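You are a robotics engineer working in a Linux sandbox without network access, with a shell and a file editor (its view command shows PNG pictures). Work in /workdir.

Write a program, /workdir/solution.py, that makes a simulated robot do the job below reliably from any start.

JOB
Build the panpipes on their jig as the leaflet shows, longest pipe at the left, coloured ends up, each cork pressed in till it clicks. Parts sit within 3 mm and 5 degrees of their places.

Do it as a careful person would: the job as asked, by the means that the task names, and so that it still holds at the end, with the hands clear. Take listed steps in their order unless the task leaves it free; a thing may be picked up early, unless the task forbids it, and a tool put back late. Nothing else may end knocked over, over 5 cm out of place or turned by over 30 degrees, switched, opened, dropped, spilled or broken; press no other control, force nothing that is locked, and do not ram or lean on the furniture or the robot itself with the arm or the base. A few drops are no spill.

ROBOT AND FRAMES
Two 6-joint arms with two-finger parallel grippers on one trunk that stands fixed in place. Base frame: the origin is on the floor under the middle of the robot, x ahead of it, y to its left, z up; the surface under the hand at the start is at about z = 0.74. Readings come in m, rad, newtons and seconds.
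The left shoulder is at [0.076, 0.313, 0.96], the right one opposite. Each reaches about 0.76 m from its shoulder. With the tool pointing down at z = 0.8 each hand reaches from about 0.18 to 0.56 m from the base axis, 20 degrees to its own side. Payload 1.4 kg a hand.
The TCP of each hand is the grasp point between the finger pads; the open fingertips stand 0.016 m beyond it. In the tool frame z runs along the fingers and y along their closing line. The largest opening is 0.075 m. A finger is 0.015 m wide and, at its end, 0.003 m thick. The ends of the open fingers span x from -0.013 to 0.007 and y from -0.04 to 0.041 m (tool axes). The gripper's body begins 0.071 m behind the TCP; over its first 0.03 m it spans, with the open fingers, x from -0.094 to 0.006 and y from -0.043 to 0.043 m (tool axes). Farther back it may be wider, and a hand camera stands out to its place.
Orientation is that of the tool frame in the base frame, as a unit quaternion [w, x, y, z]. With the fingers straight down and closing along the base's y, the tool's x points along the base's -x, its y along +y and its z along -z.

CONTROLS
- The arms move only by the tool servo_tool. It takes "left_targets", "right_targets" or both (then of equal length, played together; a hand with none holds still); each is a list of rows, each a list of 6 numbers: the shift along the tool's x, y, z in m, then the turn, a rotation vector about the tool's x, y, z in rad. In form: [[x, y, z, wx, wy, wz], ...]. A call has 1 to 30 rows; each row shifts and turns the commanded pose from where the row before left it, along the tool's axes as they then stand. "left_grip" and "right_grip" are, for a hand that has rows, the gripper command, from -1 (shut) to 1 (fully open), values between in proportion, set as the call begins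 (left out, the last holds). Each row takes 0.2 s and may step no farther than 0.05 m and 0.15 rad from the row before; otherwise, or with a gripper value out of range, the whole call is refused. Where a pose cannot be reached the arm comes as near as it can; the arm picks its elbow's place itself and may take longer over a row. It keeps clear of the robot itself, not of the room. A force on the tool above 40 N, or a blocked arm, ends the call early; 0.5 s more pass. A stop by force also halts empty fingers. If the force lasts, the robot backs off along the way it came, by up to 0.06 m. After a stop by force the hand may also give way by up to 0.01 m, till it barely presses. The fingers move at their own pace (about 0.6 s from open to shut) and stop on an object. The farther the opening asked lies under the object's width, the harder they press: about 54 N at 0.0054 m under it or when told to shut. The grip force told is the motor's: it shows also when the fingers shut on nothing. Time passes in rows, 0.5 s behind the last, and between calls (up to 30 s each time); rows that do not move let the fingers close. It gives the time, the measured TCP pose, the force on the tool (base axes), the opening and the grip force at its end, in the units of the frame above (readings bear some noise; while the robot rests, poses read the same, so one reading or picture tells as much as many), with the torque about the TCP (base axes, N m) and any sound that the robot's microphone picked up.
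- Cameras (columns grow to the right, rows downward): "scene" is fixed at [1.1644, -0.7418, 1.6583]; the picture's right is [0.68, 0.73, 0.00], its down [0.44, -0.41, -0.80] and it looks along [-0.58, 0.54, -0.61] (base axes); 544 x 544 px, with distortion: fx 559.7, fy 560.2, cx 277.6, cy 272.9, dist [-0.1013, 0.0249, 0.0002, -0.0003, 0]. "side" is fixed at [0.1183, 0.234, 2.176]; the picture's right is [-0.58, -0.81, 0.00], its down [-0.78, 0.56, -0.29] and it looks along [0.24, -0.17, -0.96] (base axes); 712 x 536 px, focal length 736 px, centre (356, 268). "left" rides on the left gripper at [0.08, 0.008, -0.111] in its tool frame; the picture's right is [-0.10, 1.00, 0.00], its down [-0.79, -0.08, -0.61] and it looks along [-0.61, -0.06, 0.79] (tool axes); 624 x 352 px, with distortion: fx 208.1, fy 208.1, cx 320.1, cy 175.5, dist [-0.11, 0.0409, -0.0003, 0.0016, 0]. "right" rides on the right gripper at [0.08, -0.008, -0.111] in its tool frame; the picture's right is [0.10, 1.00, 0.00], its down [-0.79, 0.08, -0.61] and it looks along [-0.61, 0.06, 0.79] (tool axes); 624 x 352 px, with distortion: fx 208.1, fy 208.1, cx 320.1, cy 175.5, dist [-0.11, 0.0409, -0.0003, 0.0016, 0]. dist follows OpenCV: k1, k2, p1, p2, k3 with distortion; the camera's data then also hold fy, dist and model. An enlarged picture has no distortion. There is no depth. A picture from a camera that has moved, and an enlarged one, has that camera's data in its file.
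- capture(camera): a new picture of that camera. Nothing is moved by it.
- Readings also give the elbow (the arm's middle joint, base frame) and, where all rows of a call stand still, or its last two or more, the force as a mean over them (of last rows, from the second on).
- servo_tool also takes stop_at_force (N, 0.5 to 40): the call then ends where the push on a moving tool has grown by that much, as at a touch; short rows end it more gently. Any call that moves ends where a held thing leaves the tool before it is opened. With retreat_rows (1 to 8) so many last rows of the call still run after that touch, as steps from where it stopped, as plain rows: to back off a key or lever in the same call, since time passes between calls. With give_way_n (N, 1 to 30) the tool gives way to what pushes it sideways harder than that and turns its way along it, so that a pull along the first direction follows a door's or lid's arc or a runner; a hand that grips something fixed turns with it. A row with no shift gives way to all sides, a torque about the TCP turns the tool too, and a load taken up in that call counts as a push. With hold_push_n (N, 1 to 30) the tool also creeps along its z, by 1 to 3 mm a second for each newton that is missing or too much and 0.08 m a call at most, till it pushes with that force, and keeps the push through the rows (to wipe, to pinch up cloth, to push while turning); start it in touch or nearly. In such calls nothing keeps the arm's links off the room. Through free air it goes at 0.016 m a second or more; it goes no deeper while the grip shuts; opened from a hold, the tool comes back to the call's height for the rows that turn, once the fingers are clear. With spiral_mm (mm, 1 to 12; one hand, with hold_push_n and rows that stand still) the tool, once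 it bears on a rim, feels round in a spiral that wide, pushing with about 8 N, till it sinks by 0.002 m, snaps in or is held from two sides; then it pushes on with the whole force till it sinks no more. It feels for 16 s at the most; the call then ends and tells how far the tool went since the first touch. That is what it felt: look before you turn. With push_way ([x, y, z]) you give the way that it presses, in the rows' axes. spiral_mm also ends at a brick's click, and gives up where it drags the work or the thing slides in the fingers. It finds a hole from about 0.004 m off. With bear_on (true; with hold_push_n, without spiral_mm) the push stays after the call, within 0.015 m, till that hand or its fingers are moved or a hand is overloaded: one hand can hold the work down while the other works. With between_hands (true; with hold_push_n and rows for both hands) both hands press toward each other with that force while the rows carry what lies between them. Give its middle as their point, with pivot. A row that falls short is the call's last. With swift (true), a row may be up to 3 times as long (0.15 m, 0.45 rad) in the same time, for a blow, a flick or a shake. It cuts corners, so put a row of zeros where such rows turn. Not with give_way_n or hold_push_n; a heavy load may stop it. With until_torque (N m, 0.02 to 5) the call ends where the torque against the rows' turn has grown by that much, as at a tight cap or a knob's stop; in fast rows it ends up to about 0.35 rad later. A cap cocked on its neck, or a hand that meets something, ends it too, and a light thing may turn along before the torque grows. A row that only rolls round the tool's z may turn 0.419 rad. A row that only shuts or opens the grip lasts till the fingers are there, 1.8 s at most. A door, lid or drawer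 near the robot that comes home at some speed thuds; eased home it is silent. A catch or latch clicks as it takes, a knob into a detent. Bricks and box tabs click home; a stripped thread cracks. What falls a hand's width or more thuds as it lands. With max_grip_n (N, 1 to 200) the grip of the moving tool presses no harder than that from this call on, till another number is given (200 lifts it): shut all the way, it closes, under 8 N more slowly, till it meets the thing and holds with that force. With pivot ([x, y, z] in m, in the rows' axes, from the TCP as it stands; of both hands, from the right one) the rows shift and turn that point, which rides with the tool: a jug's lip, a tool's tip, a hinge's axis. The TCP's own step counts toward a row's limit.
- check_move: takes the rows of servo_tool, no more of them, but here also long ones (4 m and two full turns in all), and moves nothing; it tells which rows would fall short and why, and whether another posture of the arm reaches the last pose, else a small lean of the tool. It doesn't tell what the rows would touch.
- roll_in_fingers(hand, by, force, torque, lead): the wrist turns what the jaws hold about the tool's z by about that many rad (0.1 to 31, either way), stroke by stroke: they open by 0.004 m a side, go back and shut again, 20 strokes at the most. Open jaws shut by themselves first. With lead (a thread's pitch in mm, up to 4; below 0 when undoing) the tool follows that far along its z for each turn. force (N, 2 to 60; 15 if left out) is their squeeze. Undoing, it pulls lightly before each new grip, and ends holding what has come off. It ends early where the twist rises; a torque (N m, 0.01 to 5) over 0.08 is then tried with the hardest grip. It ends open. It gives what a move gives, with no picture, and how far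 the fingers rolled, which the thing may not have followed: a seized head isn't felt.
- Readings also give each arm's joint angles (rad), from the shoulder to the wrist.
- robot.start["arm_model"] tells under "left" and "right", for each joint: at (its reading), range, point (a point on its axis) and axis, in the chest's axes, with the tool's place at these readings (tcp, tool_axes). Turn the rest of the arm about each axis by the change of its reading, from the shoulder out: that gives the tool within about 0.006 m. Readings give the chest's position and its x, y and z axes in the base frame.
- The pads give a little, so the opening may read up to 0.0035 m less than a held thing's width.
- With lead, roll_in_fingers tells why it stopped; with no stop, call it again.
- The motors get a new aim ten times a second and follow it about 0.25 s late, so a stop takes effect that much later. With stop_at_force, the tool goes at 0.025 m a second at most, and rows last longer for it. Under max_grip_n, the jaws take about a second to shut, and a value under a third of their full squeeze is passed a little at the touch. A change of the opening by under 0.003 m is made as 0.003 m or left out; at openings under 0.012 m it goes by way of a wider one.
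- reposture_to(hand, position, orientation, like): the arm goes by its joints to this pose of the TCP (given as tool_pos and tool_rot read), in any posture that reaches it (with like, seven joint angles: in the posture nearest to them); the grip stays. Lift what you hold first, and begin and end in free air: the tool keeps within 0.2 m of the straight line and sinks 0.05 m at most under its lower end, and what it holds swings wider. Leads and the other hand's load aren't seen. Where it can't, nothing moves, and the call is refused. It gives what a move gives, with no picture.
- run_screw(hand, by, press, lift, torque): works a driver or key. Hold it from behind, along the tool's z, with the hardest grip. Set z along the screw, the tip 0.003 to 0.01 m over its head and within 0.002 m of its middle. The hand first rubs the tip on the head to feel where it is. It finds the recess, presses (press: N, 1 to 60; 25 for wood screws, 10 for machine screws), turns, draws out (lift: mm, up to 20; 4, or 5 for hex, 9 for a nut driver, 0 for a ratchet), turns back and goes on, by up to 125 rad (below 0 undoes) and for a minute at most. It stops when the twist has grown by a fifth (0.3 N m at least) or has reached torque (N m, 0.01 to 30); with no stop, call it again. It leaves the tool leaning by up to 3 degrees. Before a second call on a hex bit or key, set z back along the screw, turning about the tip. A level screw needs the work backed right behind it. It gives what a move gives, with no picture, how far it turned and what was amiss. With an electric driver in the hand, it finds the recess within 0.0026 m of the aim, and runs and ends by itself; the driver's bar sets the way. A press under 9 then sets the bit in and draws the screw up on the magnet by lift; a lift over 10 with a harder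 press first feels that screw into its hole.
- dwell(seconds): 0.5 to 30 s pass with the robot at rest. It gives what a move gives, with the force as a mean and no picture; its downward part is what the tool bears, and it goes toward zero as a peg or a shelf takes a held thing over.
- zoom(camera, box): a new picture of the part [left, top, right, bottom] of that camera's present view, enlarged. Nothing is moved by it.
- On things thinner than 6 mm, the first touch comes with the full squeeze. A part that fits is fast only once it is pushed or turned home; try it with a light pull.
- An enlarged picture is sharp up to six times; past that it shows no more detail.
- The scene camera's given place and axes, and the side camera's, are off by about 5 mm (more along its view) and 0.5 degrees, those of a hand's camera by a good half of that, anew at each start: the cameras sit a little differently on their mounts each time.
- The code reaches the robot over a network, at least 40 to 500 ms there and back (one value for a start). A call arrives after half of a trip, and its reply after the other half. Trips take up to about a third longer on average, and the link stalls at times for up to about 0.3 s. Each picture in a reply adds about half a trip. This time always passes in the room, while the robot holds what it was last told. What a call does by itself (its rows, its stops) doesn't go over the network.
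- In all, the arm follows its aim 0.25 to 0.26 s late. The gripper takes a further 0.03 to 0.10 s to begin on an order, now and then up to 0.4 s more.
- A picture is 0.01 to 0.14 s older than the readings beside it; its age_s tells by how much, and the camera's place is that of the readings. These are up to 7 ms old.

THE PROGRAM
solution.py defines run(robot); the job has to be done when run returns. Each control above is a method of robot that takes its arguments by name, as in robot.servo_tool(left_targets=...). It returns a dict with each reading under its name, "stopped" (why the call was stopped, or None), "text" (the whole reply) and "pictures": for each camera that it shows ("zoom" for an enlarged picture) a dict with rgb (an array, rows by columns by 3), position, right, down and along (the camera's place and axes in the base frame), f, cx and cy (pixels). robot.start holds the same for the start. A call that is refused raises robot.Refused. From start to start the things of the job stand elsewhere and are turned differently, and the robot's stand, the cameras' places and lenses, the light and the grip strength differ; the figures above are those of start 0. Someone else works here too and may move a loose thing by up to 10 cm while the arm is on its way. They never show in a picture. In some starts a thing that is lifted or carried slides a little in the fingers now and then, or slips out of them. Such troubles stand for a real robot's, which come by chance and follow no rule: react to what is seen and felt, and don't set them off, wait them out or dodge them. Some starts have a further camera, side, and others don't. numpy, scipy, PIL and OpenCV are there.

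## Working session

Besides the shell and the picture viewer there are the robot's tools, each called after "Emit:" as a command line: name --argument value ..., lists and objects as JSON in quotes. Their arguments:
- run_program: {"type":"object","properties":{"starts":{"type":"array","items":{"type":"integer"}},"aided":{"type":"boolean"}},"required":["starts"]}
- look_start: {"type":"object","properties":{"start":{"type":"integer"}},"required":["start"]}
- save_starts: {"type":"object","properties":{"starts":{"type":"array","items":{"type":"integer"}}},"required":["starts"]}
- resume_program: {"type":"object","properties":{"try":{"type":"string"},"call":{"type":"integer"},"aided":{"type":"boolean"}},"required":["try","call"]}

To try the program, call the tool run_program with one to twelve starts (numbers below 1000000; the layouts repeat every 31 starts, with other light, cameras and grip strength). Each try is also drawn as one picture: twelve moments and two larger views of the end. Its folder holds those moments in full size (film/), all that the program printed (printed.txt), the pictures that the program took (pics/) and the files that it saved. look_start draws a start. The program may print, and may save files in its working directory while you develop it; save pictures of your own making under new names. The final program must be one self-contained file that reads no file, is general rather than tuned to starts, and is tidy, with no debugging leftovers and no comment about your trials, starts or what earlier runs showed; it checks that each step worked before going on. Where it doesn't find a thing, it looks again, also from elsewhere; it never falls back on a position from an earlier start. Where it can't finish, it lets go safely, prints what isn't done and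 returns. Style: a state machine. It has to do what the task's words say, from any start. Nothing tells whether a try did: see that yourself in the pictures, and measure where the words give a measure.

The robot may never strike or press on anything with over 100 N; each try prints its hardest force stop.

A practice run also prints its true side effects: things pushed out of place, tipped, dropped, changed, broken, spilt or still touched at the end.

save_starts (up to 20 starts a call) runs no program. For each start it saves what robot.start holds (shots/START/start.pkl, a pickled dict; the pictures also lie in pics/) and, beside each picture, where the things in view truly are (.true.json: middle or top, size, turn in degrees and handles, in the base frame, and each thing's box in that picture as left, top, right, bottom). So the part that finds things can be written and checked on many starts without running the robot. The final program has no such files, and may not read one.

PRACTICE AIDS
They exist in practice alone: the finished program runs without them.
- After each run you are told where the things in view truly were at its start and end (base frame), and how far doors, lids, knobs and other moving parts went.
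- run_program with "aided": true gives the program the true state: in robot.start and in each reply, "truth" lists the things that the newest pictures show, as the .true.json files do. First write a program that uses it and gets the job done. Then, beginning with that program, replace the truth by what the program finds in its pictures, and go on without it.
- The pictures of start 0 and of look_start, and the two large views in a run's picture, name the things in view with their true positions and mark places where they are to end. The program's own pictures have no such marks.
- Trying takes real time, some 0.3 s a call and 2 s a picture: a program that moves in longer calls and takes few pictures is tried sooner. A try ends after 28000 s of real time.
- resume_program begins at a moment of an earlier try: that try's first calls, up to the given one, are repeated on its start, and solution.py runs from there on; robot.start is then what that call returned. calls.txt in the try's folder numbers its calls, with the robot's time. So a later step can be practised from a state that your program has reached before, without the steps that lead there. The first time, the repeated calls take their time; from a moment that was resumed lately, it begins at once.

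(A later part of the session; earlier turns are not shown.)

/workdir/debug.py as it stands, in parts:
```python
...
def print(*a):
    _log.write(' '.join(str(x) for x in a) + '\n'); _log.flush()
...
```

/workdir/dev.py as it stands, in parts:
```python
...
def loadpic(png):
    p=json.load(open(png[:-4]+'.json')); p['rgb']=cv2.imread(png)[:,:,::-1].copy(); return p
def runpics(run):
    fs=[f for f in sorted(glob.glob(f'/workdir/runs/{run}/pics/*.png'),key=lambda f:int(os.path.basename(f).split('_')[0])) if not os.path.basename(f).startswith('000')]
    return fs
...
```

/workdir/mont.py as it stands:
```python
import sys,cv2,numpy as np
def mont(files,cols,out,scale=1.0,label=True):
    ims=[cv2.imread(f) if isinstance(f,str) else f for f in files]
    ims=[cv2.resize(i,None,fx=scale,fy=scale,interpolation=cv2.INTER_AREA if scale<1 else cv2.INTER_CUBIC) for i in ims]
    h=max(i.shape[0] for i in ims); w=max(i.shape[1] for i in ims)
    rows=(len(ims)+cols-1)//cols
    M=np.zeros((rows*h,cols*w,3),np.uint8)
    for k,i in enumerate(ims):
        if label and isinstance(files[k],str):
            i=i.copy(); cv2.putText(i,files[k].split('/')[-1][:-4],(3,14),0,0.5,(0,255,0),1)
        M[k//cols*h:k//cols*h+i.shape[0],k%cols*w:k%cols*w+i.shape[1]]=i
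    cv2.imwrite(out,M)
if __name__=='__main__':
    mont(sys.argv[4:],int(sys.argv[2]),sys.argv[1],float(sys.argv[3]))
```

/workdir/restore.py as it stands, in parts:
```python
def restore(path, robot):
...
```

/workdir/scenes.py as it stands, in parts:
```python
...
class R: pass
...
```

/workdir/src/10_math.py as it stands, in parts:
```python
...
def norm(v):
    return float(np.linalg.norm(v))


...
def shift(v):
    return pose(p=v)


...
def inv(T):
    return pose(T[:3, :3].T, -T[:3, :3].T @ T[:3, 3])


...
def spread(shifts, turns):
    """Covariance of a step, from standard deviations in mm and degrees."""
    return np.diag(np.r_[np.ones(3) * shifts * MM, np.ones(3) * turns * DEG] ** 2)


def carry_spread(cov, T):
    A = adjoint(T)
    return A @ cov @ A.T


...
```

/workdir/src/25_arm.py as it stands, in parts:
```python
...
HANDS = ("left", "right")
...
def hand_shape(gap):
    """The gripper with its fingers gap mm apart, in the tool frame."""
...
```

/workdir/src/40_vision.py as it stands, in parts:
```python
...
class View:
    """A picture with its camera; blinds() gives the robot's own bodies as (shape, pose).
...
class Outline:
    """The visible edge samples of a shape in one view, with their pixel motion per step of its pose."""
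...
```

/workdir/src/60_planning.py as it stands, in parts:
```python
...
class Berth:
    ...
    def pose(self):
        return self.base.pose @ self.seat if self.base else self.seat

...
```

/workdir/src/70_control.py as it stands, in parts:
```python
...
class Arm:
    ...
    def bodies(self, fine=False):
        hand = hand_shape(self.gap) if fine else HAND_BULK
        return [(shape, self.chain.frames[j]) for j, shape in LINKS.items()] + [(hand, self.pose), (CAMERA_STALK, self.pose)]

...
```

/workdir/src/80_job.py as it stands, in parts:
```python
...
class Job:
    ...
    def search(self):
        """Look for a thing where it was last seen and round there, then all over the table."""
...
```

```bash
cd /workdir && cat src/80_job* src/90_run*
```

```text
# ---------------------------------------------------------------- the job

GRIP_FORCE, PRESS_FORCES = 30, np.arange(4.0, 35.0, 3.0)
JIG_ZONE, BACK_ZONE = (0.33, 0.64, -0.18, 0.32), (0.6, 0.95, -0.25, 0.38)
LEFT_ZONE, RIGHT_ZONE = (0.21, 0.76, 0.0, 0.54), (0.21, 0.76, -0.42, 0.1)
SEARCH_SPOTS = [(x, y) for x, ys in ((0.29, (0.25, -0.2, 0.03)), (0.68, (0.33, -0.15, 0.1)), (0.48, (-0.12, 0.1, -0.34, 0.34)),
                                     (0.29, (0.46, -0.42)), (0.64, (0.52, -0.38))) for y in ys]
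NUDGED, ASKEW = spread((1.5, 1.5, 0.3), (0.3, 0.3, 3)), spread((3, 3, 3), (10, 10, 10))
UNSEATED = spread((0.7, 0.7, 3), (1, 1, 0.5))
RETRY_OFFSETS = np.array([(0, 0, 0), (0, 0, 0), (1, 0, 0), (-1, 0, 0), (0, 1, 0), (0, -1, 0)]) * MM
PLACE_TOLERANCE, TURN_TOLERANCE = 2.5 * MM, 3.5 * DEG
MOST_SETBACKS, MOST_PRESSES = 12, 4


def in_hand(part, shifts, turns):
    """A covariance that is given in the tool's axes, for a part that is held."""
    return carry_spread(spread(shifts, turns), inv(part.local))


def slips(part):
    """By how much a held part may have slid between the pads: a little, or much."""
    return [in_hand(part, np.array((3, 0.4, 3)) * size, np.array((1, 4, 1)) * size) for size in (0.6, 2.5)]


def nudges(thing, slacks=(NUDGED, ASKEW)):
    """By how much a loose thing may have moved since it was seen."""
    return [carry_spread(slack, pose(thing.pose[:3, :3].T)) for slack in slacks]


def misplacement(part, berth):
    """How far a part is from its place in a berth, at the worse of its two ends along y, and by what angle it leans."""
    poses = inv(berth.pose) @ part.pose @ part.grips[0].turns
    ends = (part.shape.low + part.shape.high) / 2 + np.outer((-1, 1), EY * part.shape.high[1])
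    return np.linalg.norm(apply(poses, ends) - ends, axis=-1).max(1).min(), angle_between(poses[0, :3, 2], EZ)


class Job:
    """The state machine. Each state is a method that returns the name of the next state, or None at the end."""

    def __init__(self, robot):
        self.world = w = World(robot)
        self.refused = robot.Refused
        self.steps = [([part], w.homes[part]) for part in [w.plain] + w.pipes[3::-1] + w.pipes[4:] + [w.strap]]
        self.steps += [(w.corks, mouth) for mouth in w.mouths]
        self.state, self.trouble, self.setbacks, self.least_left = "survey", None, 0, np.inf
        self.move, self.seat, self.sought, self.counted = NO_MOVE, None, None, False

    def advance(self):
        """Run one state. Setbacks are counted since the last progress."""
        try:
            self.state = getattr(self, self.state)()
        except (Mishap, self.refused) as trouble:
            self.setbacks, self.trouble = self.setbacks + 1, str(trouble)
            self.state = "recover" if self.setbacks < MOST_SETBACKS + 4 else "finish"

    def open_steps(self):
        return [(parts, berth) for parts, berth in self.steps if not any(part.berth is berth for part in parts)]

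    def undone(self):
        w = self.world
        return ([f"{parts[0].name} is not on {berth.base.name}" for parts, berth in self.open_steps()]
                + [f"the cork in {cork.parent.name} has not clicked" for cork in w.corks if cork.placed and not cork.clicked])

    # ------------------------------------------------------------ looking

    def park(self, arm):
        side = SIDE[arm.hand]
        T = pose(tool_rotation(side * 20 * DEG, 15 * DEG), (0.25, 0.42 * side, 1.03))
        if norm(arm.pose[:3, 3] - T[:3, 3]) > 0.03:
            arm.travel(T, self.world.space(arm))

    def look_at(self, points, subjects=(), distance=0.22, arm=None):
        """Take a picture of the points from a new place, with the nearer arm."""
        w = self.world
        arm = arm or min((a for a in w.arms if not a.load), key=lambda a: norm(arm_base(a.hand) - points.mean(0)))
        if not w.other(arm).load:
            self.park(w.other(arm))
        arm.travel(w.vantage(arm, points, subjects, distance), w.space(arm))
        view = w.picture(arm, points, 0.03)
        w.measure_all(view, (w.jig, w.stand, w.block))
        return view

    def survey(self):
        """Look over the table from above with both hands' cameras."""
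        w = self.world
        for arm in w.arms:
            side = SIDE[arm.hand]
            arm.travel(pose(tool_rotation(-12 * side * DEG, 25 * DEG), (0.27, 0.04 + 0.2 * side, 1.08)), w.space(arm))
        for arm in w.arms:
            w.measure_fingers(w.picture(arm, arm.fingertips(), 0.03), arm)
        for arm, zone, things in ((w.left, JIG_ZONE, [w.jig]), (w.right, JIG_ZONE, [w.jig]),
                                  (w.left, LEFT_ZONE, [w.stand, w.plain, w.strap]), (w.right, RIGHT_ZONE, [w.block, w.plain, w.strap]),
                                  (w.left, BACK_ZONE, [w.leaflet]), (w.right, BACK_ZONE, [w.leaflet])):
            view = w.picture(arm, corners_of(zone, 0.25 * (zone is BACK_ZONE)))
            for thing in things:
                w.measure(view, thing) if thing.known else w.find(view, thing, zone)
        return "choose"

    def count_corks(self):
        """Look round the block for the corks, from up to three sides."""
        w, self.counted = self.world, True
        for cork in w.corks:
            if cork.parent is w.block:
                w.forget(cork)
        for turn, margin in enumerate((0.14, 0.2, 0.14)):
            region = around(w.block.middle, margin)
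            view = self.look_at(corners_of(region), w.corks, 0.26) if turn else w.picture(w.right, corners_of(region))
            w.measure_all(view, [w.block] + w.corks)
            if w.locate(view, w.corks, region):
                break
        return "choose"

    def search(self):
        """Look for a thing where it was last seen and round there, then all over the table."""
        w, thing = self.world, self.sought
        self.counted &= thing is not w.block
        likely = thing.last_seen if thing.last_seen is not None else w.block.middle if thing in w.corks else None
        near = [] if likely is None else [likely[:2] + step for step in [(0, 0), (0, 0)] + list(0.14 * COMPASS[::4] @ [[1, 1], [-1, 1]])]
        for spot in near + SEARCH_SPOTS * 2:
            region = around(spot, 0.13)
            if spot[0] > NEAR_EDGE and w.locate(self.look_at(corners_of(region), distance=0.28), [thing], region):
                return "choose"
        self.trouble = f"the {thing.name} is not to be found"
        return "finish"

    def choose(self):
        """Decide what comes next."""
        w, self.move = self.world, NO_MOVE
        left = len(self.open_steps()) + len(self.undone())
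        if left < self.least_left:
            self.least_left, self.setbacks = left, 0
        if self.setbacks >= MOST_SETBACKS:
            return "finish"
        self.sought = next((t for t in (w.jig, w.stand, w.block, w.plain, w.strap) if not t.known), None)
        if self.sought:
            return "search"
        if not self.counted:
            return "count_corks"
        if not self.open_steps():
            return "inspect" if all(cork.clicked for cork in w.corks) else "press"
        parts, berth = self.open_steps()[0]
        loose = [part for part in parts if part.known and not part.placed]
        self.move = plan_move(w, loose, berth) if loose else NO_MOVE
        if self.move.arm:
            return "approach"
        self.sought = next((part for part in parts if not part.known), None)
        if self.sought:
            return "search"
        self.move = NO_MOVE._replace(part=loose[RANDOM.integers(len(loose))])
        raise Mishap(f"no hand can take the {parts[0].name}")

    # ------------------------------------------------------------ taking a part

    def approach(self):
        """Bring the open fingers over the part, and make sure that it is still there."""
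        w = self.world
        _, arm, part, hold, grips, _ = self.move
        opening = grips.width + PICK_PLAY
        self.park(w.other(arm))
        arm.travel(raised(part.pose @ hold, 0.04), w.space(arm, max(opening, arm.gap)), opening=opening, max_grip_n=200)
        for height in (0.02, 0.007):
            view = w.picture(arm, np.vstack([part.corners(), arm.fingertips()]), 0.02)
            w.measure_fingers(view, arm)
            doubtful = part
            if part.parent not in (w.stand, w.block):
                w.measure_all(view, (w.jig, w.stand, w.block))
            elif not w.follow([view], part.parent, nudges(part.parent, [NUDGED])):
                doubtful = part.parent
            if not w.follow([view], part, [UNSEATED] if part.berth else nudges(part)):
                w.forget(doubtful)
                raise Mishap(f"the {doubtful.name} is not where it was")
            if not np.isfinite(w.space(arm, opening - 2, [part], alone=True).cost(part.pose @ hold, PICK_RISES, least=0)):
                raise Mishap(f"the fingers have no room at the {part.name}")
            arm.glide(raised(part.pose @ hold, height), 1.0, 0.006)
        return "grasp"

    def grasp(self):
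        """Shut the fingers on the part and lift it."""
        w = self.world
        _, arm, part, hold, grips, _ = self.move
        arm.glide(part.pose @ hold, 1.0, 0.004)
        arm.set_fingers(0, max_grip_n=GRIP_FORCE)
        if not grips.fits(arm.gap):
            raise Mishap(f"the fingers did not close on the {part.name}")
        rise = (part.berth.rises if part.berth else PICK_RISES)[-1]
        w.put(part, arm.tool, inv(arm.pose) @ part.pose, np.eye(6))
        w.belief.restart(part, in_hand(part, (0.8, 0.6, 0.8), (0.7, 1.5, 1.0)))
        arm.load, arm.clicks, start = part, 0, arm.pose
        for share in (0.35, 1.0):
            arm.glide(raised(start, share * rise), stride=0.006, tries=1)
        self.check_hold()
        return "carry"

    def check_hold(self, look=True):
        """Make sure that the part is still between the fingers, and see how it sits there."""
        w = self.world
        _, arm, part, _, grips, _ = self.move
        if not grips.fits(arm.gap):
            raise Mishap(f"the {part.name} has slipped out of the fingers")
        if look and not grips.rough:
            view = w.picture(arm, np.vstack([part.corners(), arm.fingertips()]))
            w.measure_fingers(view, arm)
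            if not w.follow([view], part, slips(part)):
                w.belief.loosen(part, slips(part)[0] / 4)

    # ------------------------------------------------------------ putting it in

    def seat_pose(self, height=0.0):
        return raised(self.move.berth.pose @ self.seat, height)

    def tool_goal(self, height, offset=np.zeros(3)):
        return shift(offset) @ self.seat_pose(height) @ inv(self.move.part.local)

    def marks(self, passage):
        """A gate's marks in the part's own frame."""
        return apply(inv(self.seat), passage.marks)

    def zone(self, passage):
        """The points round a gate that have to be seen."""
        centres = apply(raised(self.move.berth.pose, passage.height), passage.marks)
        return (centres[:, None] + list(itertools.product((-0.012, 0.012), repeat=3))).reshape(-1, 3)

    def seat_costs(self, berth, least):
        """For each of the held part's turns: the cost of putting it into the berth like that."""
        _, arm, part, _, grips, _ = self.move
        space = self.world.space(arm, grips.width + RELEASE_PLAY, alone=True)
        return space.cost(berth.pose @ grips.turns @ inv(part.local), berth.rises, least=least)

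    def carry(self):
        """Take the part to above its berth, and let the other hand's camera watch."""
        w = self.world
        _, arm, part, _, grips, berth = self.move
        costs = self.seat_costs(berth, -0.001)
        if not np.isfinite(costs.min()):
            return "set_aside"
        self.seat = grips.turns[costs.argmin()]
        self.park(w.other(arm))
        arm.travel(self.tool_goal(berth.entry + 0.016), w.space(arm))
        self.check_hold(look=not berth.gates)
        if berth.gates:
            watcher = w.other(arm)
            points = np.vstack([self.zone(passage) for passage in berth.gates])
            watcher.travel(w.vantage(watcher, points, [part, berth.base, w.jig], 0.2, arm.camera.pose[:3, 3]), w.space(watcher))
            self.watch(berth.gates[0], fingers=True)
            if not np.isfinite(self.seat_costs(berth, -0.001)[costs.argmin()]):
                raise Mishap(f"the {part.name} has slid in the fingers")
        return "insert"

    def set_aside(self):
        """The part can't go in as it is held: find a spare berth for it, to take it anew."""
        berths = spare_berths(self.world, self.move.part, 150)
        costs = [self.seat_costs(berth, 0.001).min() + berth.lying * 2 for berth in berths]
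        if not np.isfinite(min(costs)):
            raise Mishap(f"there is no place to put the {self.move.part.name} down")
        self.move = self.move._replace(berth=berths[np.argmin(costs)])
        return "carry"

    def watch(self, passage, fingers=False):
        """Measure the part against its berth with both cameras."""
        w = self.world
        _, arm, part, _, _, berth = self.move
        self.check_hold(look=False)
        w.belief.loosen(part, in_hand(part, 0.1, 0.1))
        margin, zone = 0.015 if part in w.corks else 0.03, self.zone(passage)
        views = [w.picture(arm, np.vstack([zone, part.corners()]), margin), w.picture(w.other(arm), zone, margin)]
        if fingers:
            w.measure_fingers(views[0], arm)
        for view in views:
            w.measure_all(view, w.landmarks(berth))
        if not w.follow(views, part, slips(part)):
            raise Mishap(f"the {part.name} is not seen over its place")

    def height_at(self, passage):
        """How far the highest of a gate's marks is above its place in the seat."""
        marks = self.marks(passage)
        return (apply(self.move.part.pose, marks) - apply(self.seat_pose(), marks))[:, 2].max()

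    def pass_gate(self, passage, stop):
        """Line the part up above a gate and lower it through; where it rests on the rim, lift it and try anew."""
        arm, part = self.move.arm, self.move.part
        for offset in RETRY_OFFSETS + passage.offset:
            for above in (0.006, 0.0025):
                points = apply(part.local, self.marks(passage))
                arm.glide(self.tool_goal(passage.height + above, offset), 0.9, 0.004, points, tries=2)
                self.watch(passage) if above > 0.003 else None
            for below in (0.001, 0.004):
                arm.line(self.tool_goal(max(passage.height - below, stop), offset), 0.002, points.mean(0))
            self.watch(passage)
            if self.height_at(passage) < passage.height - 0.0018:
                return
        raise Mishap(f"the {part.name} does not go in")

    def insert(self):
        """Lower the part through its gates, down to its seat."""
        w = self.world
        _, arm, part, _, _, berth = self.move
        stop = 0.0015 if part in w.corks and berth.final else -0.0012
        if not berth.gates:
            arm.glide(self.tool_goal(0.006), 1.5, 0.004)
            arm.line(self.tool_goal(stop), 0.002)
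            return "release"
        for passage in berth.gates:
            self.pass_gate(passage, stop)
        while self.height_at(passage) > stop + 0.002:
            height = max(self.height_at(passage) - 0.01, stop)
            arm.line(self.tool_goal(height), 0.003, apply(part.local, self.marks(passage)).mean(0))
            if self.height_at(passage) > height + 0.0035:
                raise Mishap(f"the {part.name} sticks on its way down")
            if height == stop:
                break
        return "release"

    def release(self):
        """Let go, draw the hand out upward, and look whether the part sits where it should."""
        w = self.world
        _, arm, part, _, grips, berth = self.move
        arm.set_fingers(grips.width + RELEASE_PLAY, max_grip_n=200)
        arm.load = None
        part.clicked = berth in w.mouths and arm.clicks > 0
        self.setbacks += not berth.final
        if berth.base:
            w.seat(part, berth)
        else:
            w.put_on_table(part, berth.seat @ self.seat, spread((2, 2, 0.15), (0.08, 0.08, 3)))
        clear = 0.01 * (len(w.space(arm).way_up(arm.chain.q)) - 1)
        arm.glide(raised(arm.pose, max(clear, 0.035)), stride=0.006, tries=1)
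        if not berth.base:
            self.look_again(part, w.picture(arm, part.corners(), 0.04))
            return "choose"
        views = [w.picture(eye, part.corners(), 0.02) for eye in (arm, w.other(arm))]
        if not self.verify(part, views) and not self.verify(part, [self.look_at(part.corners(), [part])]):
            w.forget(part)
            raise Mishap(f"the {part.name} is not seen in its place")
        if part.berth is None:
            raise Mishap(f"the {part.name} does not sit right")
        return "choose"

    def look_again(self, part, view):
        """See where a part that isn't built in lies now, or forget it."""
        w = self.world
        if not (w.follow([view], part, [UNSEATED] if part.berth else nudges(part)) and w.measure(view, part, SURE_FIT)):
            w.forget(part)

    def verify(self, part, views):
        """Measure a part in its berth; if it is out of place there, it loses the berth. Tells whether it was seen."""
        w = self.world
        for view in views:
            w.measure_all(view, [thing for thing in w.landmarks(part.berth) if thing is not part])
        seen = w.follow(views, part, [UNSEATED, 9 * UNSEATED])
        distance, angle = misplacement(part, part.berth)
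        if seen and (distance > PLACE_TOLERANCE + 0.003 * (part in w.corks and not part.clicked) or angle > TURN_TOLERANCE):
            part.berth = None
        return seen

    # ------------------------------------------------------------ finishing

    def press(self):
        """Press a cork home with the shut fingertips, till it clicks."""
        w = self.world
        cork = min((cork for cork in w.corks if not cork.clicked), key=lambda cork: (cork.presses, w.mouths.index(cork.berth)))
        cork.presses += 1
        if cork.presses > MOST_PRESSES:
            return "finish"
        cost, arm, hold, point = plan_press(w, cork)
        if not np.isfinite(cost):
            raise Mishap("no hand can press the cork")
        self.park(w.other(arm))
        arm.travel(raised(cork.pose @ hold, 0.015), w.space(arm), opening=0, max_grip_n=200)
        view = w.picture(arm, np.vstack([cork.corners(), cork.parent.corners()]), 0.02)
        w.measure_fingers(view, arm)
        w.measure_all(view, w.landmarks(cork.berth))
        arm.glide(raised(cork.pose @ hold, 0.004), 1.0, 0.004, [point])
        cork.clicked = arm.bear_down(cork.pose @ hold, point, PRESS_FORCES)
        arm.glide(raised(cork.pose @ hold, 0.015), tries=1)
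        if not cork.clicked:
            raise Mishap(f"the cork in {cork.parent.name} does not click")
        return "choose"

    def inspect(self):
        """Look over the finished panpipes with each camera."""
        w = self.world
        points = np.vstack([part.corners() for part in w.parts])
        for arm in w.arms:
            view = self.look_at(points, w.parts, 0.25, arm)
            for part in w.parts:
                if part.placed:
                    self.verify(part, [view])
        if self.open_steps():
            raise Mishap("a part is out of place")
        return "finish"

    def recover(self):
        """Draw back upward, and go on from what the fingers still hold."""
        w = self.world
        _, arm, part, _, grips, _ = self.move
        if arm and arm.load and not grips.fits(arm.gap):
            w.forget(part)
            arm.load = None
        if arm and not arm.load and arm.gap < grips.width + 3:
            arm.set_fingers(grips.width + PICK_PLAY, max_grip_n=200)
        for each in w.arms:
            for _ in range(8):
                if w.space(each).clearance(each.chain.q[None])[0] > 0.01:
                    break
                each.glide(raised(each.pose, 0.02), stride=0.005, tries=1)
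        if arm and arm.load:
            return "set_aside" if self.setbacks % 4 == 3 or self.setbacks >= MOST_SETBACKS else "carry"
        if part and part.known and not part.placed:
            self.look_again(part, self.look_at(part.corners(), [part]))
        return "choose"

    def finish(self):
        """Set down what is still held, and take the hands away."""
        for arm in self.world.arms:
            with contextlib.suppress(Mishap, self.refused):
                if arm.load:
                    arm.set_down()
                self.park(arm)
        return None


def run(robot):
    job = Job(robot)
    while job.state:
        job.advance()
    undone = job.undone()
    print(f"Not finished ({job.trouble}): " + "; ".join(undone) if undone else "The panpipes are built.")
```

```bash
cd /workdir && cat debug.py restore.py scenes.py plantest.py ed.py ov.py t.py; ls runs | tail -12
```

```text
# ================= development hooks (not part of the final program)
import time as _time, pickle as _pickle, os as _os, builtins as _b, traceback as _tb
np.set_printoptions(precision=2, suppress=True, linewidth=200)
DBG = dict(n=0, view=None, items=[], notes=[], calls=0, t0=_time.time(), log=[], events=[])
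_log = open('log.txt', 'w')
def print(*a):
    _log.write(' '.join(str(x) for x in a) + '\n'); _log.flush()
def mm(v): return np.round(np.asarray(v) * 1000, 1)
def fmt(step): return '[' + ' '.join(f'{v:.1f}' for v in np.r_[step[:3] / MM, step[3:] / DEG]) + ']'
def desc(T): return f"h{yaw_of(np.cross(T[:3,1],EZ))/DEG:.0f}/t{np.arccos(np.clip(-T[2,2],-1,1))/DEG:.0f}"
def _flush():
    view = DBG['view']
    if view is None: return
    im = view.rgb[:, :, ::-1].copy()
    for pixels, good in DBG['items']:
        q = np.round(pixels).astype(int); im[q[:, 1], q[:, 0]] = (0, 255, 0) if good else (0, 0, 255)
    for k, t in enumerate([f"#{view.number}"] + DBG['notes']):
        cv2.putText(im, t, (3, 12 + 12 * k), 0, 0.38, (0, 0, 0), 3); cv2.putText(im, t, (3, 12 + 12 * k), 0, 0.38, (255, 255, 255), 1)
    cv2.imwrite(f"o{view.number:04d}.jpg", im, [1, 85])
_SEEN = {}
def _note(view, name, shape, fit, good, others, before=None):
    items, notes = _SEEN.setdefault(view.number, ([], []))
    for old in [n for n in _SEEN if n < view.number - 6]: del _SEEN[old]
    DBG.update(view=view, items=items, notes=notes)
    if fit is None or fit.seen == 0: return
    DBG['items'].append((Outline(view, shape, fit.pose, others, limit=3000).pixels, good))
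    step = fmt(to_step(inv(before) @ fit.pose)) if before is not None else ''
    step += ' sd' + fmt(np.sqrt(np.diag(fit.cov)))
    DBG['notes'].append(f"{name} {fit.share:.2f}/{fit.seen:.0f}")
    if (name != 'fingers' or not good) and not (name == 'cork' and fit.share < 0.3 and DBG['job'].state in ('count_corks', 'search')): print(f"   #{view.number} {name} {fit.share:.2f}/{fit.seen:.0f} {'' if good else 'BAD '}{step}")
    _flush()
def _hook():
    picture, fit_frame, find, servo, follow, advance, line, watch = Arm.picture, World.fit_frame, World.find, Arm.servo, World.follow, Job.advance, Arm.line, Job.watch
    def picture2(self, *a, **k):
        view = picture(self, *a, **k); DBG['calls'] += 1; view.number = DBG['calls']; return view
    def fit_frame2(self, view, frame, shape, others, *a, **k):
        frozen = copy.copy(view.update()); before = frame.pose
        fit = fit_frame(self, view, frame, shape, others, *a, **k)
        _note(frozen, getattr(frame, 'name', 'fingers'), shape, fit, bool(fit), others, before); return fit
    def follow2(self, views, thing, *a, **k):
        before = thing.local; good = follow(self, views, thing, *a, **k); step = to_step(inv(before) @ thing.local)
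        if not good or norm(step[:3]) > 0.001 or norm(step[3:]) > 1.5 * DEG: print('   follow', thing.name, good, fmt(step))
        return good
    def find2(self, view, thing, *a, **k):
        frozen = copy.copy(view.update()); shape, others = self.looks_of(thing); t = _time.time()
        good = find(self, view, thing, *a, **k)
        fit = refine(shape, thing.pose, [view.update()], spread(0.1, 0.1), others, widths=(0.9,)) if good else None
        _note(copy.copy(view), 'find ' + thing.name, shape, fit, good, others)
        if good: print('      at', mm(thing.middle), f'yaw {yaw_of(thing.pose[:3, 2 if thing in self.corks + self.pipes else 0]) / DEG:.0f} {_time.time() - t:.1f}s')
        return good
    def servo2(self, aims, *a, **k):
        before = self.reply
        try: servo(self, aims, *a, **k)
        finally:
            if self.reply is not before:
                DBG['calls'] += 1
                DBG['log'].append(dict(n=DBG['calls'], hand=self.hand, aim=self.aim, read=self.read, rows=len(aims), how=k, force=self.force, torque=np.array(self.reply[self.hand + '_ft_torque']), joints=self.reply[self.hand + '_joint angles'], gap=self.gap, clock=self.reply['clock'], true=self.pose, stopped=self.reply['stopped'], lead=self.lead.copy(), state=DBG['job'].state))
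                odd = [l for l in self.reply['text'].splitlines() if not l.startswith(('clock', 'left', 'right', 'chest', 'stops so far'))]
                if odd: print('   call', DBG['calls'], 'TEXT', odd)
                job = DBG['job']
                if job.state == 'press' and self.force[2] > 2: print('     press', DBG['calls'], 'at', mm(self.pose[:3, 3]), 'force', self.force, 'lag', (joint_angles(self.hand, self.aim)[0] - self.chain.read_q) / DEG)
    def line2(self, T, stride=0.008, point=(0, 0, 0), **k):
        line(self, T, stride, point, **k); job = DBG['job']
        if job.state in ('insert', 'grasp', 'approach', 'press'):
            h = f"h={(T @ job.move.part.local)[2, 3] / MM - job.seat_pose()[2, 3] / MM:.1f}" if job.state == 'insert' else ''
            print('    ', DBG['calls'], 'line', h, 'err', mm(apply(self.pose, point) - apply(T, point)), 'turn', rot_vector(self.pose[:3, :3] @ T[:3, :3].T) / DEG, 'F', self.force, 'gap', self.gap)
    def watch2(self, passage, **k):
        watch(self, passage, **k); m = self.marks(passage)
        print(f'  gate {passage.height / MM:.0f}: part vs seat', mm(apply(self.move.part.pose, m) - apply(self.seat_pose(), m)).ravel(), 'turn', rot_vector(self.move.part.pose[:3, :3] @ self.seat_pose()[:3, :3].T) / DEG)
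    def advance2(self):
        DBG['job'] = self; state, trouble = self.state, self.trouble; self.trouble = None
        if state in ('choose', 'carry', 'insert', 'press', 'recover'): checkpoint(self)
        print(f"== {state} (call {DBG['calls']}, {_time.time() - DBG['t0']:.0f}s)")
        advance(self)
        mishap = self.trouble; self.trouble = mishap or trouble
        if mishap: print('!! MISHAP', self.trouble); DBG['events'].append(f"{DBG['calls']} {state}: {self.trouble[:90]}")
        if self.state == 'search': DBG['events'].append(f"{DBG['calls']} search {self.sought.name}")
        if self.state == 'approach':
            m = self.move; print(f"## {m.part.name} at {mm(m.part.middle)} cost {m.cost:.1f} {m.arm.hand} w{m.grips.width:.0f} {desc(m.part.pose @ m.hold)} -> {m.berth.base.name if m.berth.base else 'table'} {mm(m.berth.pose[:3, 3])} {'' if m.berth.final else 'DETOUR'}")
        if state == 'carry' and self.state == 'insert': print('   holding', desc(self.move.arm.pose), 'watcher at', mm(self.world.other(self.move.arm).camera.pose[:3, 3]))
        if state == 'release' and self.move.part.berth: print('   sits', mm(misplacement(self.move.part, self.move.part.berth)[0]))
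        if globals().get('STOP') and STOP(self): checkpoint(self); self.state = None
    Arm.picture, World.fit_frame, World.find, Arm.servo, World.follow, Job.advance, Arm.line, Job.watch = picture2, fit_frame2, find2, servo2, follow2, advance2, line2, watch2
_hook()
def _named():
    named = {k: v for k, v in globals().items() if isinstance(v, Shape) or isinstance(v, type) and v.__module__ == Shape.__module__ or k in ('Move', 'Gate')}
    named.update({f'pipe{k}': v for k, v in enumerate(PIPES)})
    return named
def checkpoint(job):
    ids = {id(v): k for k, v in _named().items()}; robot = job.world.left.robot
    class P(_pickle.Pickler):
        def persistent_id(self, o):
            if o is robot: return 'robot'
            if o is job.refused: return 'refused'
            if isinstance(o, View): return 'lens' + ('left' if o is job.world.left.lens else 'right')
            if isinstance(o, dict) and 'pictures' in o and o['pictures']: return ('reply', {k: v for k, v in o.items() if k != 'pictures'})
            if isinstance(o, Grips): return ('grips', o.width, len(o.prices))
            return ids.get(id(o))
    with open(f"ck{DBG['calls']:04d}.pkl", 'wb') as f: P(f).dump((job, DBG['calls']))
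    if not _os.path.exists('lens.pkl'): _pickle.dump({'lens' + a.hand: {k: v for k, v in vars(a.lens).items() if k != 'rgb'} for a in job.world.arms}, open('lens.pkl', 'wb'))
RESTORE
_run = run
def run(robot):
    try:
        if globals().get('RESUME'):
            job = restore(RESUME, robot)
            while job.state: job.advance()
            print(job.trouble, job.undone())
        else: _run(robot)
    except Exception: print(_tb.format_exc()); _b.print(_tb.format_exc()[-600:])
    finally:
        _pickle.dump(DBG['log'], open('log.pkl', 'wb'))
        _b.print(f"calls {DBG['calls']} real {_time.time() - DBG['t0']:.0f}s cpu {_time.process_time():.0f}s open {len(DBG['job'].open_steps())} clicked {sum(c.clicked for c in DBG['job'].world.corks)}", *DBG['events'][:14], sep='\n')
def restore(path, robot):
    import pickle, os
    named = {k: v for k, v in globals().items() if isinstance(v, (Shape, type))}
    named.update({f'pipe{k}': v for k, v in enumerate(PIPES)}); named.update(robot=robot, refused=getattr(robot, 'Refused', KeyError), grips=None)
    for k, v in pickle.load(open(os.path.dirname(path) + '/lens.pkl', 'rb')).items(): named[k] = View.__new__(View); vars(named[k]).update(v)
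    class U(pickle.Unpickler):
        def persistent_load(self, k): return (k[1] if k[0] == 'reply' else k) if isinstance(k, tuple) else named[k]
    job, calls = U(open(path, 'rb')).load(); w = job.world
    if 'DBG' in globals(): DBG['calls'] = calls
    old = job.move.part.grips if job.move and job.move.part else []
    for part, fresh in zip(w.parts, [new_band('', PLAIN_BAND)] + [new_pipe(k) for k in range(8)] + [new_band('', STRAP_BAND)] + [new_cork()] * 8): part.grips = fresh.grips; part.presses = getattr(part, 'presses', 0)
    if not hasattr(job, 'setbacks'): job.setbacks, job.least_left, job.counted, job.move = 0, np.inf, True, NO_MOVE
    if job.move.grips: job.move = job.move._replace(grips=job.move.part.grips[old.index(job.move.grips)])
    for arm in w.arms: arm.chain.correct(np.zeros(12))
    return job
from dev import *
class R: pass
def survey_run(s): return f'/workdir/runs/{17 if s==0 else 18 if s<13 else 20 if s<22 else 21:03d}_start{s}'
def scene(s):
    job=restore(sorted(glob.glob(survey_run(s)+'/ck*.pkl'))[-1],R()); return job
def truth(s): return list({json.dumps(t['centre']):t for c in glob.glob(f'/workdir/shots/{s}/pics/*.true.json') for t in json.load(open(c))['things']}.values())
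def desc(T): return f"h{yaw_of(np.cross(T[:3,1],EZ))/DEG:.0f}/t{np.arccos(np.clip(-T[2,2],-1,1))/DEG:.0f}"
def fixed_scene(s):
    """survey scene, with wrong finds put right from the truth"""
    job=scene(s); w=job.world; tr=truth(s)
    if s==20: w.put_on_table(w.strap,flat_pose(0.322,-0.055,0.748,(-107+90)*DEG))
    if not w.leaflet.known: w.put_on_table(w.leaflet,flat_pose({17:.80,18:.75,27:.70,29:.73}[s],0.08,TABLE,0)@spins(EY,LEAFLET_LEAN))
    for k,c in enumerate(w.corks):
        if c.known and any(d.known and norm(d.middle-c.middle)<0.017 for d in w.corks[:k]) or c.known and c.berth is None and BLOCK.distance(apply(inv(w.block.pose),c.middle[None]))[0]<0.006: w.forget(c)
    for t in tr:
        if 'cork' in t['name'] and t['tilt']>45 and min(norm(c.middle-t['centre']) for c in w.corks if c.known)>0.028:
            free=[c for c in w.corks if not c.known]
            if free: w.put_on_table(free[0],flat_pose(*t['centre'][:2],TABLE,t['yaw']*DEG)@ON_SIDE)
    return job
from scenes import *
if __name__=='__main__':
  corder=[int(c) for c in sys.argv[3]]
  for s in range(int(sys.argv[1]),int(sys.argv[2])):
    t0=time.time(); job=fixed_scene(s); w=job.world; out=[]; n=sum(c.known for c in w.corks)
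    steps=[(p,b,p[0].name[:6].replace(' ','')) for p,b in job.steps[:10]]+[(w.corks,w.mouths[k],f'c{k}') for k in (corder if n==8 else corder[:n//2]+corder[n//2-n:])]
    legs=0
    for parts,berth,name in steps:
        for leg in range(4):
            loose=[p for p in parts if p.known and not p.placed]
            m=plan_move(w,loose,berth)
            if not np.isfinite(m.cost):
                out.append(f'{name}:NONE@{np.round(loose[0].middle[:2],2)}'); w.seat(loose[0],berth); break
            legs+=1
            if m.cost>(3.5 if m.berth.final else 7) or leg>1 or len(sys.argv)>4: out.append(f"{name}:{m.cost:.1f}{m.arm.hand[0]}{m.grips.width:.0f}{desc(m.part.pose@m.hold)}"+('' if m.berth.final else '>'+(m.berth.base.name[:4] if m.berth.base else 'T')))
            if m.berth.base: w.seat(m.part,m.berth)
            else: w.put_on_table(m.part,m.berth.seat)
            if m.berth.final: break
    print(s,f'{time.time()-t0:.0f}s +{legs-len(steps)}',' '.join(out),flush=True)
def sub(f,a,b,n=1):
    import glob
    f=glob.glob(f'/workdir/src/{f}*')[0] if str(f).isdigit() else '/workdir/'+f
    s=open(f).read(); assert a in s,(f,a); open(f,'w').write(s.replace(a,b,n))

def between(n,a,b,new):
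    import glob
    f=glob.glob(f'/workdir/src/{n}_*.py')[0]; s=open(f).read(); assert s.count(a)==1,(a,s.count(a)); i=s.index(a); j=s.index(b,i+1) if b else len(s)
    open(f,'w').write(s[:i]+new+s[j:])
import sys,cv2,numpy as np,glob,os
ims=[]
for n in sys.argv[1:]:
    if 's' in n:
        a,b=n.split('s'); run=f'/workdir/runs/{int(a):03d}_start{b}'; continue
    f=f'{run}/o{int(n):04d}.jpg'
    ims.append(cv2.imread(f) if os.path.exists(f) else np.zeros((352,624,3),np.uint8))
ims=[cv2.resize(i,(624,352)) for i in ims]
if len(ims)%2: ims.append(ims[0]*0)
cv2.imwrite('/workdir/v/ov.png',np.vstack([np.hstack(ims[i:i+2]) for i in range(0,len(ims),2)]))
from scenes import *
def study(run,n,what='jig',sd=(0.3,0.5,0.7,2,1.5,1.5)):
    cks=sorted(int(f[-8:-4]) for f in glob.glob(f'runs/{run}/ck*.pkl')); ck=max(c for c in cks if c<n)
    job=restore(f'/workdir/runs/{run}/ck{ck:04d}.pkl',R()); w=job.world
    log=pickle.load(open(f'runs/{run}/log.pkl','rb'))
    for e in log:
        if ck<e['n']<n:
            arm=w.left if e['hand']=='left' else w.right
            q=Rotation.from_matrix(e['read'][:3,:3]).as_quat()
            arm.take_reading({f"{arm.hand}_tool_rot":[q[3],*q[:3]],f"{arm.hand}_tool_pos":e['read'][:3,3],f"{arm.hand}_finger_gap":e['gap']*MM})
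    zooms=[int(l.split()[0]) for l in open(f'runs/{run}/calls.txt') if 'zoom' in l]
    p=loadpic(runpics(run)[zooms.index(n)])
    arm=min(w.arms,key=lambda a:norm(a.camera.pose[:3,3]-p['position']))
    view=View(p,arm.camera,lambda:[(hand_shape(arm.gap),arm.pose)]).update()
    q0=arm.chain.q.copy(); print(run,n,arm.hand,'q',np.round(q0/DEG),'load',arm.chain.levers,'\n  errors',arm.chain.errors/DEG)
    w.belief.loosen(arm.chain,np.diag(np.r_[sd,np.zeros(6)]*DEG)**2)
    for _ in range(2):
        for t in (w.jig,w.block,w.stand):
            f=w.measure(view,t); print('  ',t.name,round(f.share,2),round(f.seen),end='')
    print('\n   dq',(arm.chain.q-q0)/DEG)
if __name__=='__main__':
  for n in (555,559,593,636,876,122): study('023_start20',n)
  study('023_start23',86)
021_start24
021_start25
021_start26
021_start27
021_start28
021_start29
021_start30
022_start1
023_start0
023_start20
023_start23
023_start9
```

```bash
cd /workdir && awk '/call 54[0-9],/{f=1} f{print} /call 60[0-9],/{if(f)exit}' runs/023_start20/log.txt | cut -c1-150 | sed 's/ sd\[.*//' | head -120
```

```text
== release (call 547, 975s)
   #551 jig 0.77/40 [4.8 0.7 -0.0 0.2 -0.7 -0.5]
   #551 pipe 2 0.47/43 BAD [-0.2 -0.4 0.7 -0.2 0.4 -0.0]
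   #551 pipe 3 0.80/47 [0.6 -0.6 1.0 -0.2 0.5 0.3]
   #551 pipe 4 0.85/31 [0.3 0.1 -0.1 0.1 0.1 0.1]
   #551 cork 0.84/29 [0.2 -0.1 0.1 -0.1 0.1 -0.1]
   #552 pipe 2 0.86/58 [0.0 0.0 -0.1 0.0 -0.0 -0.0]
   #552 pipe 3 0.91/59 [-0.1 -0.1 -0.0 0.0 -0.0 0.0]
   #552 pipe 4 0.85/84 [0.1 0.0 0.1 0.0 -0.0 0.0]
   #552 cork 0.83/57 [-0.0 -0.1 0.1 0.1 0.2 0.0]
   #551 cork 0.86/52 [-0.3 0.8 0.4 -0.0 -0.1 -0.0]
   #552 cork 0.82/58 [-0.1 -1.0 0.9 0.0 -0.1 0.0]
   sits 0.9
== choose (call 552, 981s)
## cork at [ 514.4 -100.5  749. ] cost 1.7 right w18 h124/t30 -> pipe 4 [452.7  25.9 877.1] 
== approach (call 552, 982s)
   #555 jig 0.23/101 BAD [2.6 -1.2 -3.5 0.1 -0.7 -0.1]
   #555 pipe stand 0.63/14 BAD [7.9 -0.3 0.6 0.1 -0.3 -0.8]
   #555 cork block 0.76/24 [-0.2 0.2 0.1 0.0 0.0 -0.1]
   #555 cork 0.92/87 [0.9 -0.1 1.2 -0.1 0.2 -0.9]
   follow cork True [1.6 -13.8 10.1 -1.1 1.3 -1.5]
!! MISHAP the fingers have no room at the cork
== recover (call 555, 991s)
   #557 jig 0.94/58 [-1.2 -2.1 -2.3 -0.3 -0.0 0.2]
   #557 cork block 0.95/27 [-1.0 0.9 -0.7 0.1 0.0 -0.0]
   #557 cork 0.86/89 [0.2 0.3 0.1 -0.0 0.1 -8.0]
   follow cork True [-3.2 11.1 -10.1 -1.2 -0.4 -12.3]
   #557 cork 0.85/89 [-0.0 -0.0 -0.0 -0.0 -0.0 -2.5]
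== choose (call 557, 995s)
## cork at [ 559.2 -271.4  749. ] cost 2.2 right w18 h-71/t30 -> pipe 4 [452.9  25.9 877.1] 
== approach (call 557, 997s)
   #559 cork block 0.36/115 BAD [0.4 -1.8 0.8 -0.3 0.1 0.4]
   #559 cork block 0.98/121 [5.7 -2.7 -0.4 -0.6 0.4 0.2]
   #559 cork 0.75/88 [0.5 0.8 -1.2 -6.7 0.3 -0.1]
   follow cork True [0.1 1.4 -0.6 -6.1 0.0 -0.0]
     560 line  err [ 0.9 -0.3  1.1] turn [ 0.09 -0.1   0.24] F [-4.5 -1.   0.8] gap 27
     561 line  err [-1.3 -0.7 -1.3] turn [ 0.03  0.21 -0.11] F [ 1.6  0.4 -0.7] gap 27
     562 line  err [ 0.6 -0.1  0.4] turn [ 0.02  0.02 -0.22] F [-4.6 -2.4  0. ] gap 27
   #563 cork block 0.33/90 BAD [0.1 -0.4 0.8 -0.1 0.1 -0.2]
   #563 cork block 0.99/96 [5.1 0.6 1.4 0.0 0.3 -0.3]
   #563 cork 0.75/83 [0.0 0.1 -0.9 -0.6 0.3 -0.1]
     564 line  err [ 1.2 -0.4  0.8] turn [-0.22  0.09 -0.08] F [-4.5 -0.5  0.6] gap 27
     565 line  err [ 0.7 -0.7 -0.2] turn [-0.26  0.1  -0.19] F [ 1.6 -0.2  0.4] gap 27
== grasp (call 565, 1009s)
     566 line  err [ 0.5 -0.7  0.6] turn [-0.26  0.1  -0.35] F [-0.1 -0.2  1.7] gap 27
     569 line  err [ 0.2 -0.2 -2.4] turn [-0.03 -0.01  0.  ] F [-0.6  0.2 -0.5] gap 17
     570 line  err [ 1.5 -0.7 -1.3] turn [-0.16  0.14 -0.07] F [3.4 1.4 0.1] gap 17
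   #571 cork 0.73/45 [-0.5 0.2 -1.6 -0.1 0.3 -0.1]
   follow cork True [-0.5 0.2 -1.6 -0.1 0.3 -0.1]
== carry (call 571, 1017s)
   #574 jig 0.73/65 [4.1 1.3 0.4 0.3 -0.4 -0.4]
   #574 pipe 3 0.30/11 BAD [0.4 -0.3 0.3 -0.1 -0.0 0.1]
   #574 pipe 4 0.94/50 [1.2 -0.8 0.8 0.3 0.6 0.3]
   #574 pipe 5 0.86/26 [0.2 -0.0 0.1 -0.1 0.0 0.0]
   #574 cork 0.79/44 [0.0 0.1 0.5 -0.2 0.1 0.0]
   #575 pipe 3 0.83/66 [0.1 -1.4 -0.7 -0.3 -0.1 -0.0]
   #575 pipe 4 0.84/76 [0.1 -0.0 0.3 0.0 -0.1 0.1]
   #575 pipe 5 0.84/71 [-0.0 -0.0 0.1 -0.1 0.0 -0.0]
   #575 cork 0.78/22 [-0.2 -0.0 0.3 -0.1 0.3 -0.0]
   #574 cork 0.77/30 [-0.1 0.0 -0.2 -0.0 -0.3 -0.0]
   #575 cork 0.68/45 [-0.2 -0.0 -0.2 -0.4 0.0 -0.1]
  gate 9: part vs seat [-0.6  1.4 20.9] turn [-1.24  0.08  0.09]
   holding h-72/t59 watcher at [247.9  -9.4 926.4]
== insert (call 575, 1031s)
     576 line h=15.0 err [ 0.7 -0.1  0.5] turn [-0.41  0.09 -0.01] F [0.1 0.4 0.8] gap 17
   #577 jig 0.89/54 [0.0 -0.2 -0.2 -0.1 -0.0 0.0]
   #577 pipe 3 0.68/28 [0.1 -0.2 0.2 0.0 0.1 0.0]
   #577 pipe 4 0.84/46 [0.3 -0.1 0.2 0.1 0.1 0.1]
   #577 pipe 5 0.89/28 [0.2 0.0 -0.0 -0.0 -0.0 0.0]
   #577 cork 0.79/38 [0.1 0.0 -0.0 -0.1 0.1 -0.0]
   #578 pipe 3 0.84/64 [0.2 -0.1 -0.2 0.0 -0.1 0.0]
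   #578 pipe 4 0.85/76 [-0.0 -0.0 0.1 0.1 -0.0 0.0]
   #578 pipe 5 0.84/71 [-0.0 0.0 0.0 -0.1 0.0 -0.0]
   #578 cork 0.62/25 [-0.0 -0.0 0.2 -0.1 0.3 -0.0]
   #577 cork 0.81/30 [0.0 0.0 -0.1 -0.1 -0.0 -0.0]
   #578 cork 0.67/57 [0.0 0.1 0.1 -0.3 -0.2 -0.0]
  gate 9: part vs seat [ 0.2  0.3 15.5] turn [-0.54  0.21 -0.21]
     579 line h=11.5 err [ 0.4  0.1 -1.3] turn [-0.42 -0.19 -0.28] F [1.8 0.6 0.2] gap 17
     580 line h=8.0 err [0.3 0.2 0.3] turn [ 0.17 -0.13  0.26] F [-3.4  0.1 -0.1] gap 17
     581 line h=5.0 err [-0.2  0.  -0.6] turn [ 0.23 -0.05  0.17] F [1.3 0.5 0.4] gap 17
   #582 jig 0.88/60 [0.2 0.4 -0.0 0.0 -0.1 -0.0]
   #582 pipe 3 0.74/40 [-0.0 0.0 0.2 0.1 0.3 -0.0]
   #582 pipe 4 0.82/30 [0.3 -0.0 0.1 0.0 -0.2 0.0]
   #582 pipe 5 0.97/28 [0.2 -0.1 0.1 0.0 0.1 0.1]
   #582 cork 0.76/31 [0.2 0.0 0.0 0.0 0.0 -0.0]
   #583 pipe 3 0.85/64 [0.1 -0.0 -0.2 0.0 -0.1 0.0]
   #583 pipe 4 0.84/61 [-0.0 0.1 -0.1 -0.0 -0.1 -0.0]
   #583 pipe 5 0.84/71 [-0.0 0.0 0.1 -0.1 0.0 -0.0]
   #583 cork 0.67/25 [-0.0 -0.0 0.1 -0.1 0.2 -0.0]
   #582 cork 0.83/25 [-0.0 0.0 -0.0 0.0 -0.1 -0.0]
   #583 cork 0.77/34 [-0.1 -0.0 -0.2 -0.5 -0.1 -0.0]
  gate 9: part vs seat [-0.8  0.1  4. ] turn [0.02 0.04 0.11]
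     584 line h=1.5 err [-0.3 -0.  -0.3] turn [-0.04  0.05  0.06] F [-1.9  0.3  0.8] gap 17
== release (call 584, 1046s)
   #588 jig 0.91/43 [1.2 0.6 -0.0 0.1 -0.2 -0.0]
   #588 pipe 3 0.77/45 [0.0 -0.0 0.4 -0.1 0.3 -0.0]
   #588 pipe 4 0.81/50 [0.4 -0.3 0.4 0.1 -0.1 0.1]
   #588 pipe 5 0.94/43 [0.1 -0.0 0.0 -0.1 -0.1 0.0]
   #588 cork 0.81/30 [-0.1 0.1 0.2 -0.1 -0.1 0.0]
   #589 pipe 3 0.86/64 [0.1 -0.0 -0.1 0.0 -0.1 0.0]
   #589 pipe 4 0.86/47 [-0.0 0.0 0.0 0.1 0.0 0.0]
   #589 pipe 5 0.86/71 [-0.1 0.0 0.0 -0.0 0.0 -0.0]
   #589 cork 0.66/34 [-0.0 -0.0 0.1 0.0 0.2 0.0]
   #588 cork 0.81/49 [-0.2 0.5 0.0 -0.1 0.1 0.0]
   #589 cork 0.74/56 [0.2 -0.4 1.2 0.1 0.3 -0.0]
   sits 0.9
== choose (call 589, 1051s)
## cork at [516.6 -98.4 747.7] cost 2.4 right w18 h122/t39 -> pipe 5 [452.4   5.1 865. ] 
== approach (call 589, 1053s)
   #593 jig 0.51/130 BAD [7.9 2.2 -0.5 0.3 -0.9 -1.3]
   #593 pipe stand 0.82/26 [6.8 -0.6 0.9 0.2 -0.0 -0.7]
   #593 cork block 0.61/73 [4.0 2.0 -3.9 0.3 -0.1 0.3]
   #593 cork 0.87/83 [1.9 -3.2 1.9 0.8 0.2 -4.6]
   follow cork True [-0.5 -1.8 -0.8 0.4 -0.2 -4.5]
!! MISHAP the fingers have no room at the cork
== recover (call 593, 1066s)
   #596 jig 0.87/31 [-0.9 -1.1 -2.0 -0.6 -0.2 0.0]
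   #596 cork block 0.94/16 [0.3 0.4 -0.4 -0.1 0.0 0.1]
   #596 cork 0.81/88 [-1.6 0.8 2.8 -0.4 -0.3 -1.6]
   follow cork True [0.6 1.1 1.3 -0.0 -0.0 -1.2]
```

```bash
cd /workdir && cat dev.py && ls runs/023_start20 | grep -v -E '^(o[0-9]|ck)' && head -5 runs/023_start20/calls.txt && ls runs/023_start20/pics | head -4 && ls runs/023_start20/pics | wc -l; du -sh runs; df -h /workdir | tail -1
```

```text
import glob,json,pickle,os,sys,time
for f in sorted(glob.glob('/workdir/src/[0-9]*.py')):
    if int(os.path.basename(f)[:2])<90: exec(compile(open(f).read(),f,'exec'))
from mont import mont
np.set_printoptions(precision=3,suppress=True,linewidth=200)
def loadpic(png):
    p=json.load(open(png[:-4]+'.json')); p['rgb']=cv2.imread(png)[:,:,::-1].copy(); return p
def runpics(run):
    fs=[f for f in sorted(glob.glob(f'/workdir/runs/{run}/pics/*.png'),key=lambda f:int(os.path.basename(f).split('_')[0])) if not os.path.basename(f).startswith('000')]
    return fs
def draw(view,items,k=1,text=None):
    im=cv2.resize(view.rgb[:,:,::-1].copy(),None,fx=k,fy=k,interpolation=cv2.INTER_CUBIC)
    cols=[(0,255,0),(255,0,255),(255,255,0),(0,255,255),(255,0,0),(0,0,255)]
    for j,(s,T) in enumerate(items):
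        o=Outline(view,s,T,[x for i,x in enumerate(items) if i!=j],limit=3000)
        for p in o.pixels:
            q=np.round((p+0.5)*k-0.5).astype(int); im[q[1],q[0]]=cols[j%6]
            if k>1: im[q[1]:q[1]+2,q[0]:q[0]+2]=cols[j%6]
    if text: cv2.putText(im,text,(3,14),0,0.5,(255,255,255),3); cv2.putText(im,text,(3,14),0,0.5,(0,0,0),1)
    return im
def ray(v,u,w):
    return v.pose[:3,3], unit(v.pose[:3,:3]@[(u-v.centre[0])/v.f,(w-v.centre[1])/v.fy,1])
def tri(*rs):
    A=sum(np.eye(3)-np.outer(d,d) for o,d in rs); b=sum((np.eye(3)-np.outer(d,d))@o for o,d in rs); return np.linalg.solve(A,b)
exec(open('/workdir/restore.py').read())
calls.txt
film
film.png
lens.pkl
log.pkl
log.txt
pics
printed.txt
solution.py
1 3.7 s servo_tool
2 7.4 s servo_tool
3 7.5 s zoom
4 7.8 s zoom
5 8.2 s zoom
000_left.json
000_left.png
000_right.json
000_right.png
588
1.4G	runs
/dev/vda        252G  3.0G   79G   4% /
```

```bash
cd /workdir && cat > camdata.py <<'E'
from scenes import *
def gather(run):
    cks=sorted(int(f[-8:-4]) for f in glob.glob(f'runs/{run}/ck*.pkl'))
    log=pickle.load(open(f'runs/{run}/log.pkl','rb'))
    zooms=[int(l.split()[0]) for l in open(f'runs/{run}/calls.txt') if 'zoom' in l]
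    pics=runpics(run); last=restore(f'/workdir/runs/{run}/ck{cks[-1]:04d}.pkl',R()).world
    out=[]; cur=None
    for n,png in zip(zooms,pics):
        if n<=cks[0]: continue
        ck=max(c for c in cks if c<n)
        if ck!=cur: w=restore(f'/workdir/runs/{run}/ck{ck:04d}.pkl',R()).world; cur=ck
        p=loadpic(png); view=View(p)
        es={h:[e for e in log if e['hand']==h and e['n']<n][-1] for h in HANDS}
        hand=min(HANDS,key=lambda h:abs(norm(es[h]['read'][:3,3]-view.pose[:3,3])-0.137)); e=es[hand]
        if any(o['e']==e['n'] and o['seen']>70 for o in out[-3:]): continue
        arm=w.left if hand=='left' else w.right
        cam=e['true']@arm.camera.local; view.pose=cam
        view.blinds=lambda:[(hand_shape(e['gap']),e['true'])]
        best=None
        for t,tl in ((w.jig,last.jig),(w.block,last.block)):
            if not t.known or not tl.known: continue
            cov=carry_spread(spread(2.5,1.0),inv(t.pose)@e['true']@shift((0,0,-0.1)))
            if Outline(view,t.shape,t.pose,w.bodies(t),limit=300).weights.sum()<35: continue
            f=search(t.shape,t.pose,[view],cov,w.bodies(t))
            if f.share>0.75 and f.seen>45 and (best is None or f.seen>best[0].seen): best=(f,t,tl)
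        if best:
            f,t,tl=best
            out.append(dict(n=n,e=e['n'],hand=hand,thing=t.name,rel=inv(cam)@f.pose,cov=f.cov,share=f.share,seen=f.seen,T=tl.pose,mount=arm.camera.local,prior=inv(cam)@t.pose))
    pickle.dump(out,open(f'v/cam_{run}.pkl','wb')); print(run,len(out),flush=True)
for run in sys.argv[1:]: gather(run)
E
export OMP_NUM_THREADS=1; (python3 camdata.py 023_start20 023_start9 > v/c1.txt 2>&1 &) ; python3 camdata.py 023_start0 023_start23; sleep 5; cat v/c1.txt
```

```text
023_start0 169
023_start23 132
023_start20 145
023_start9 98
```

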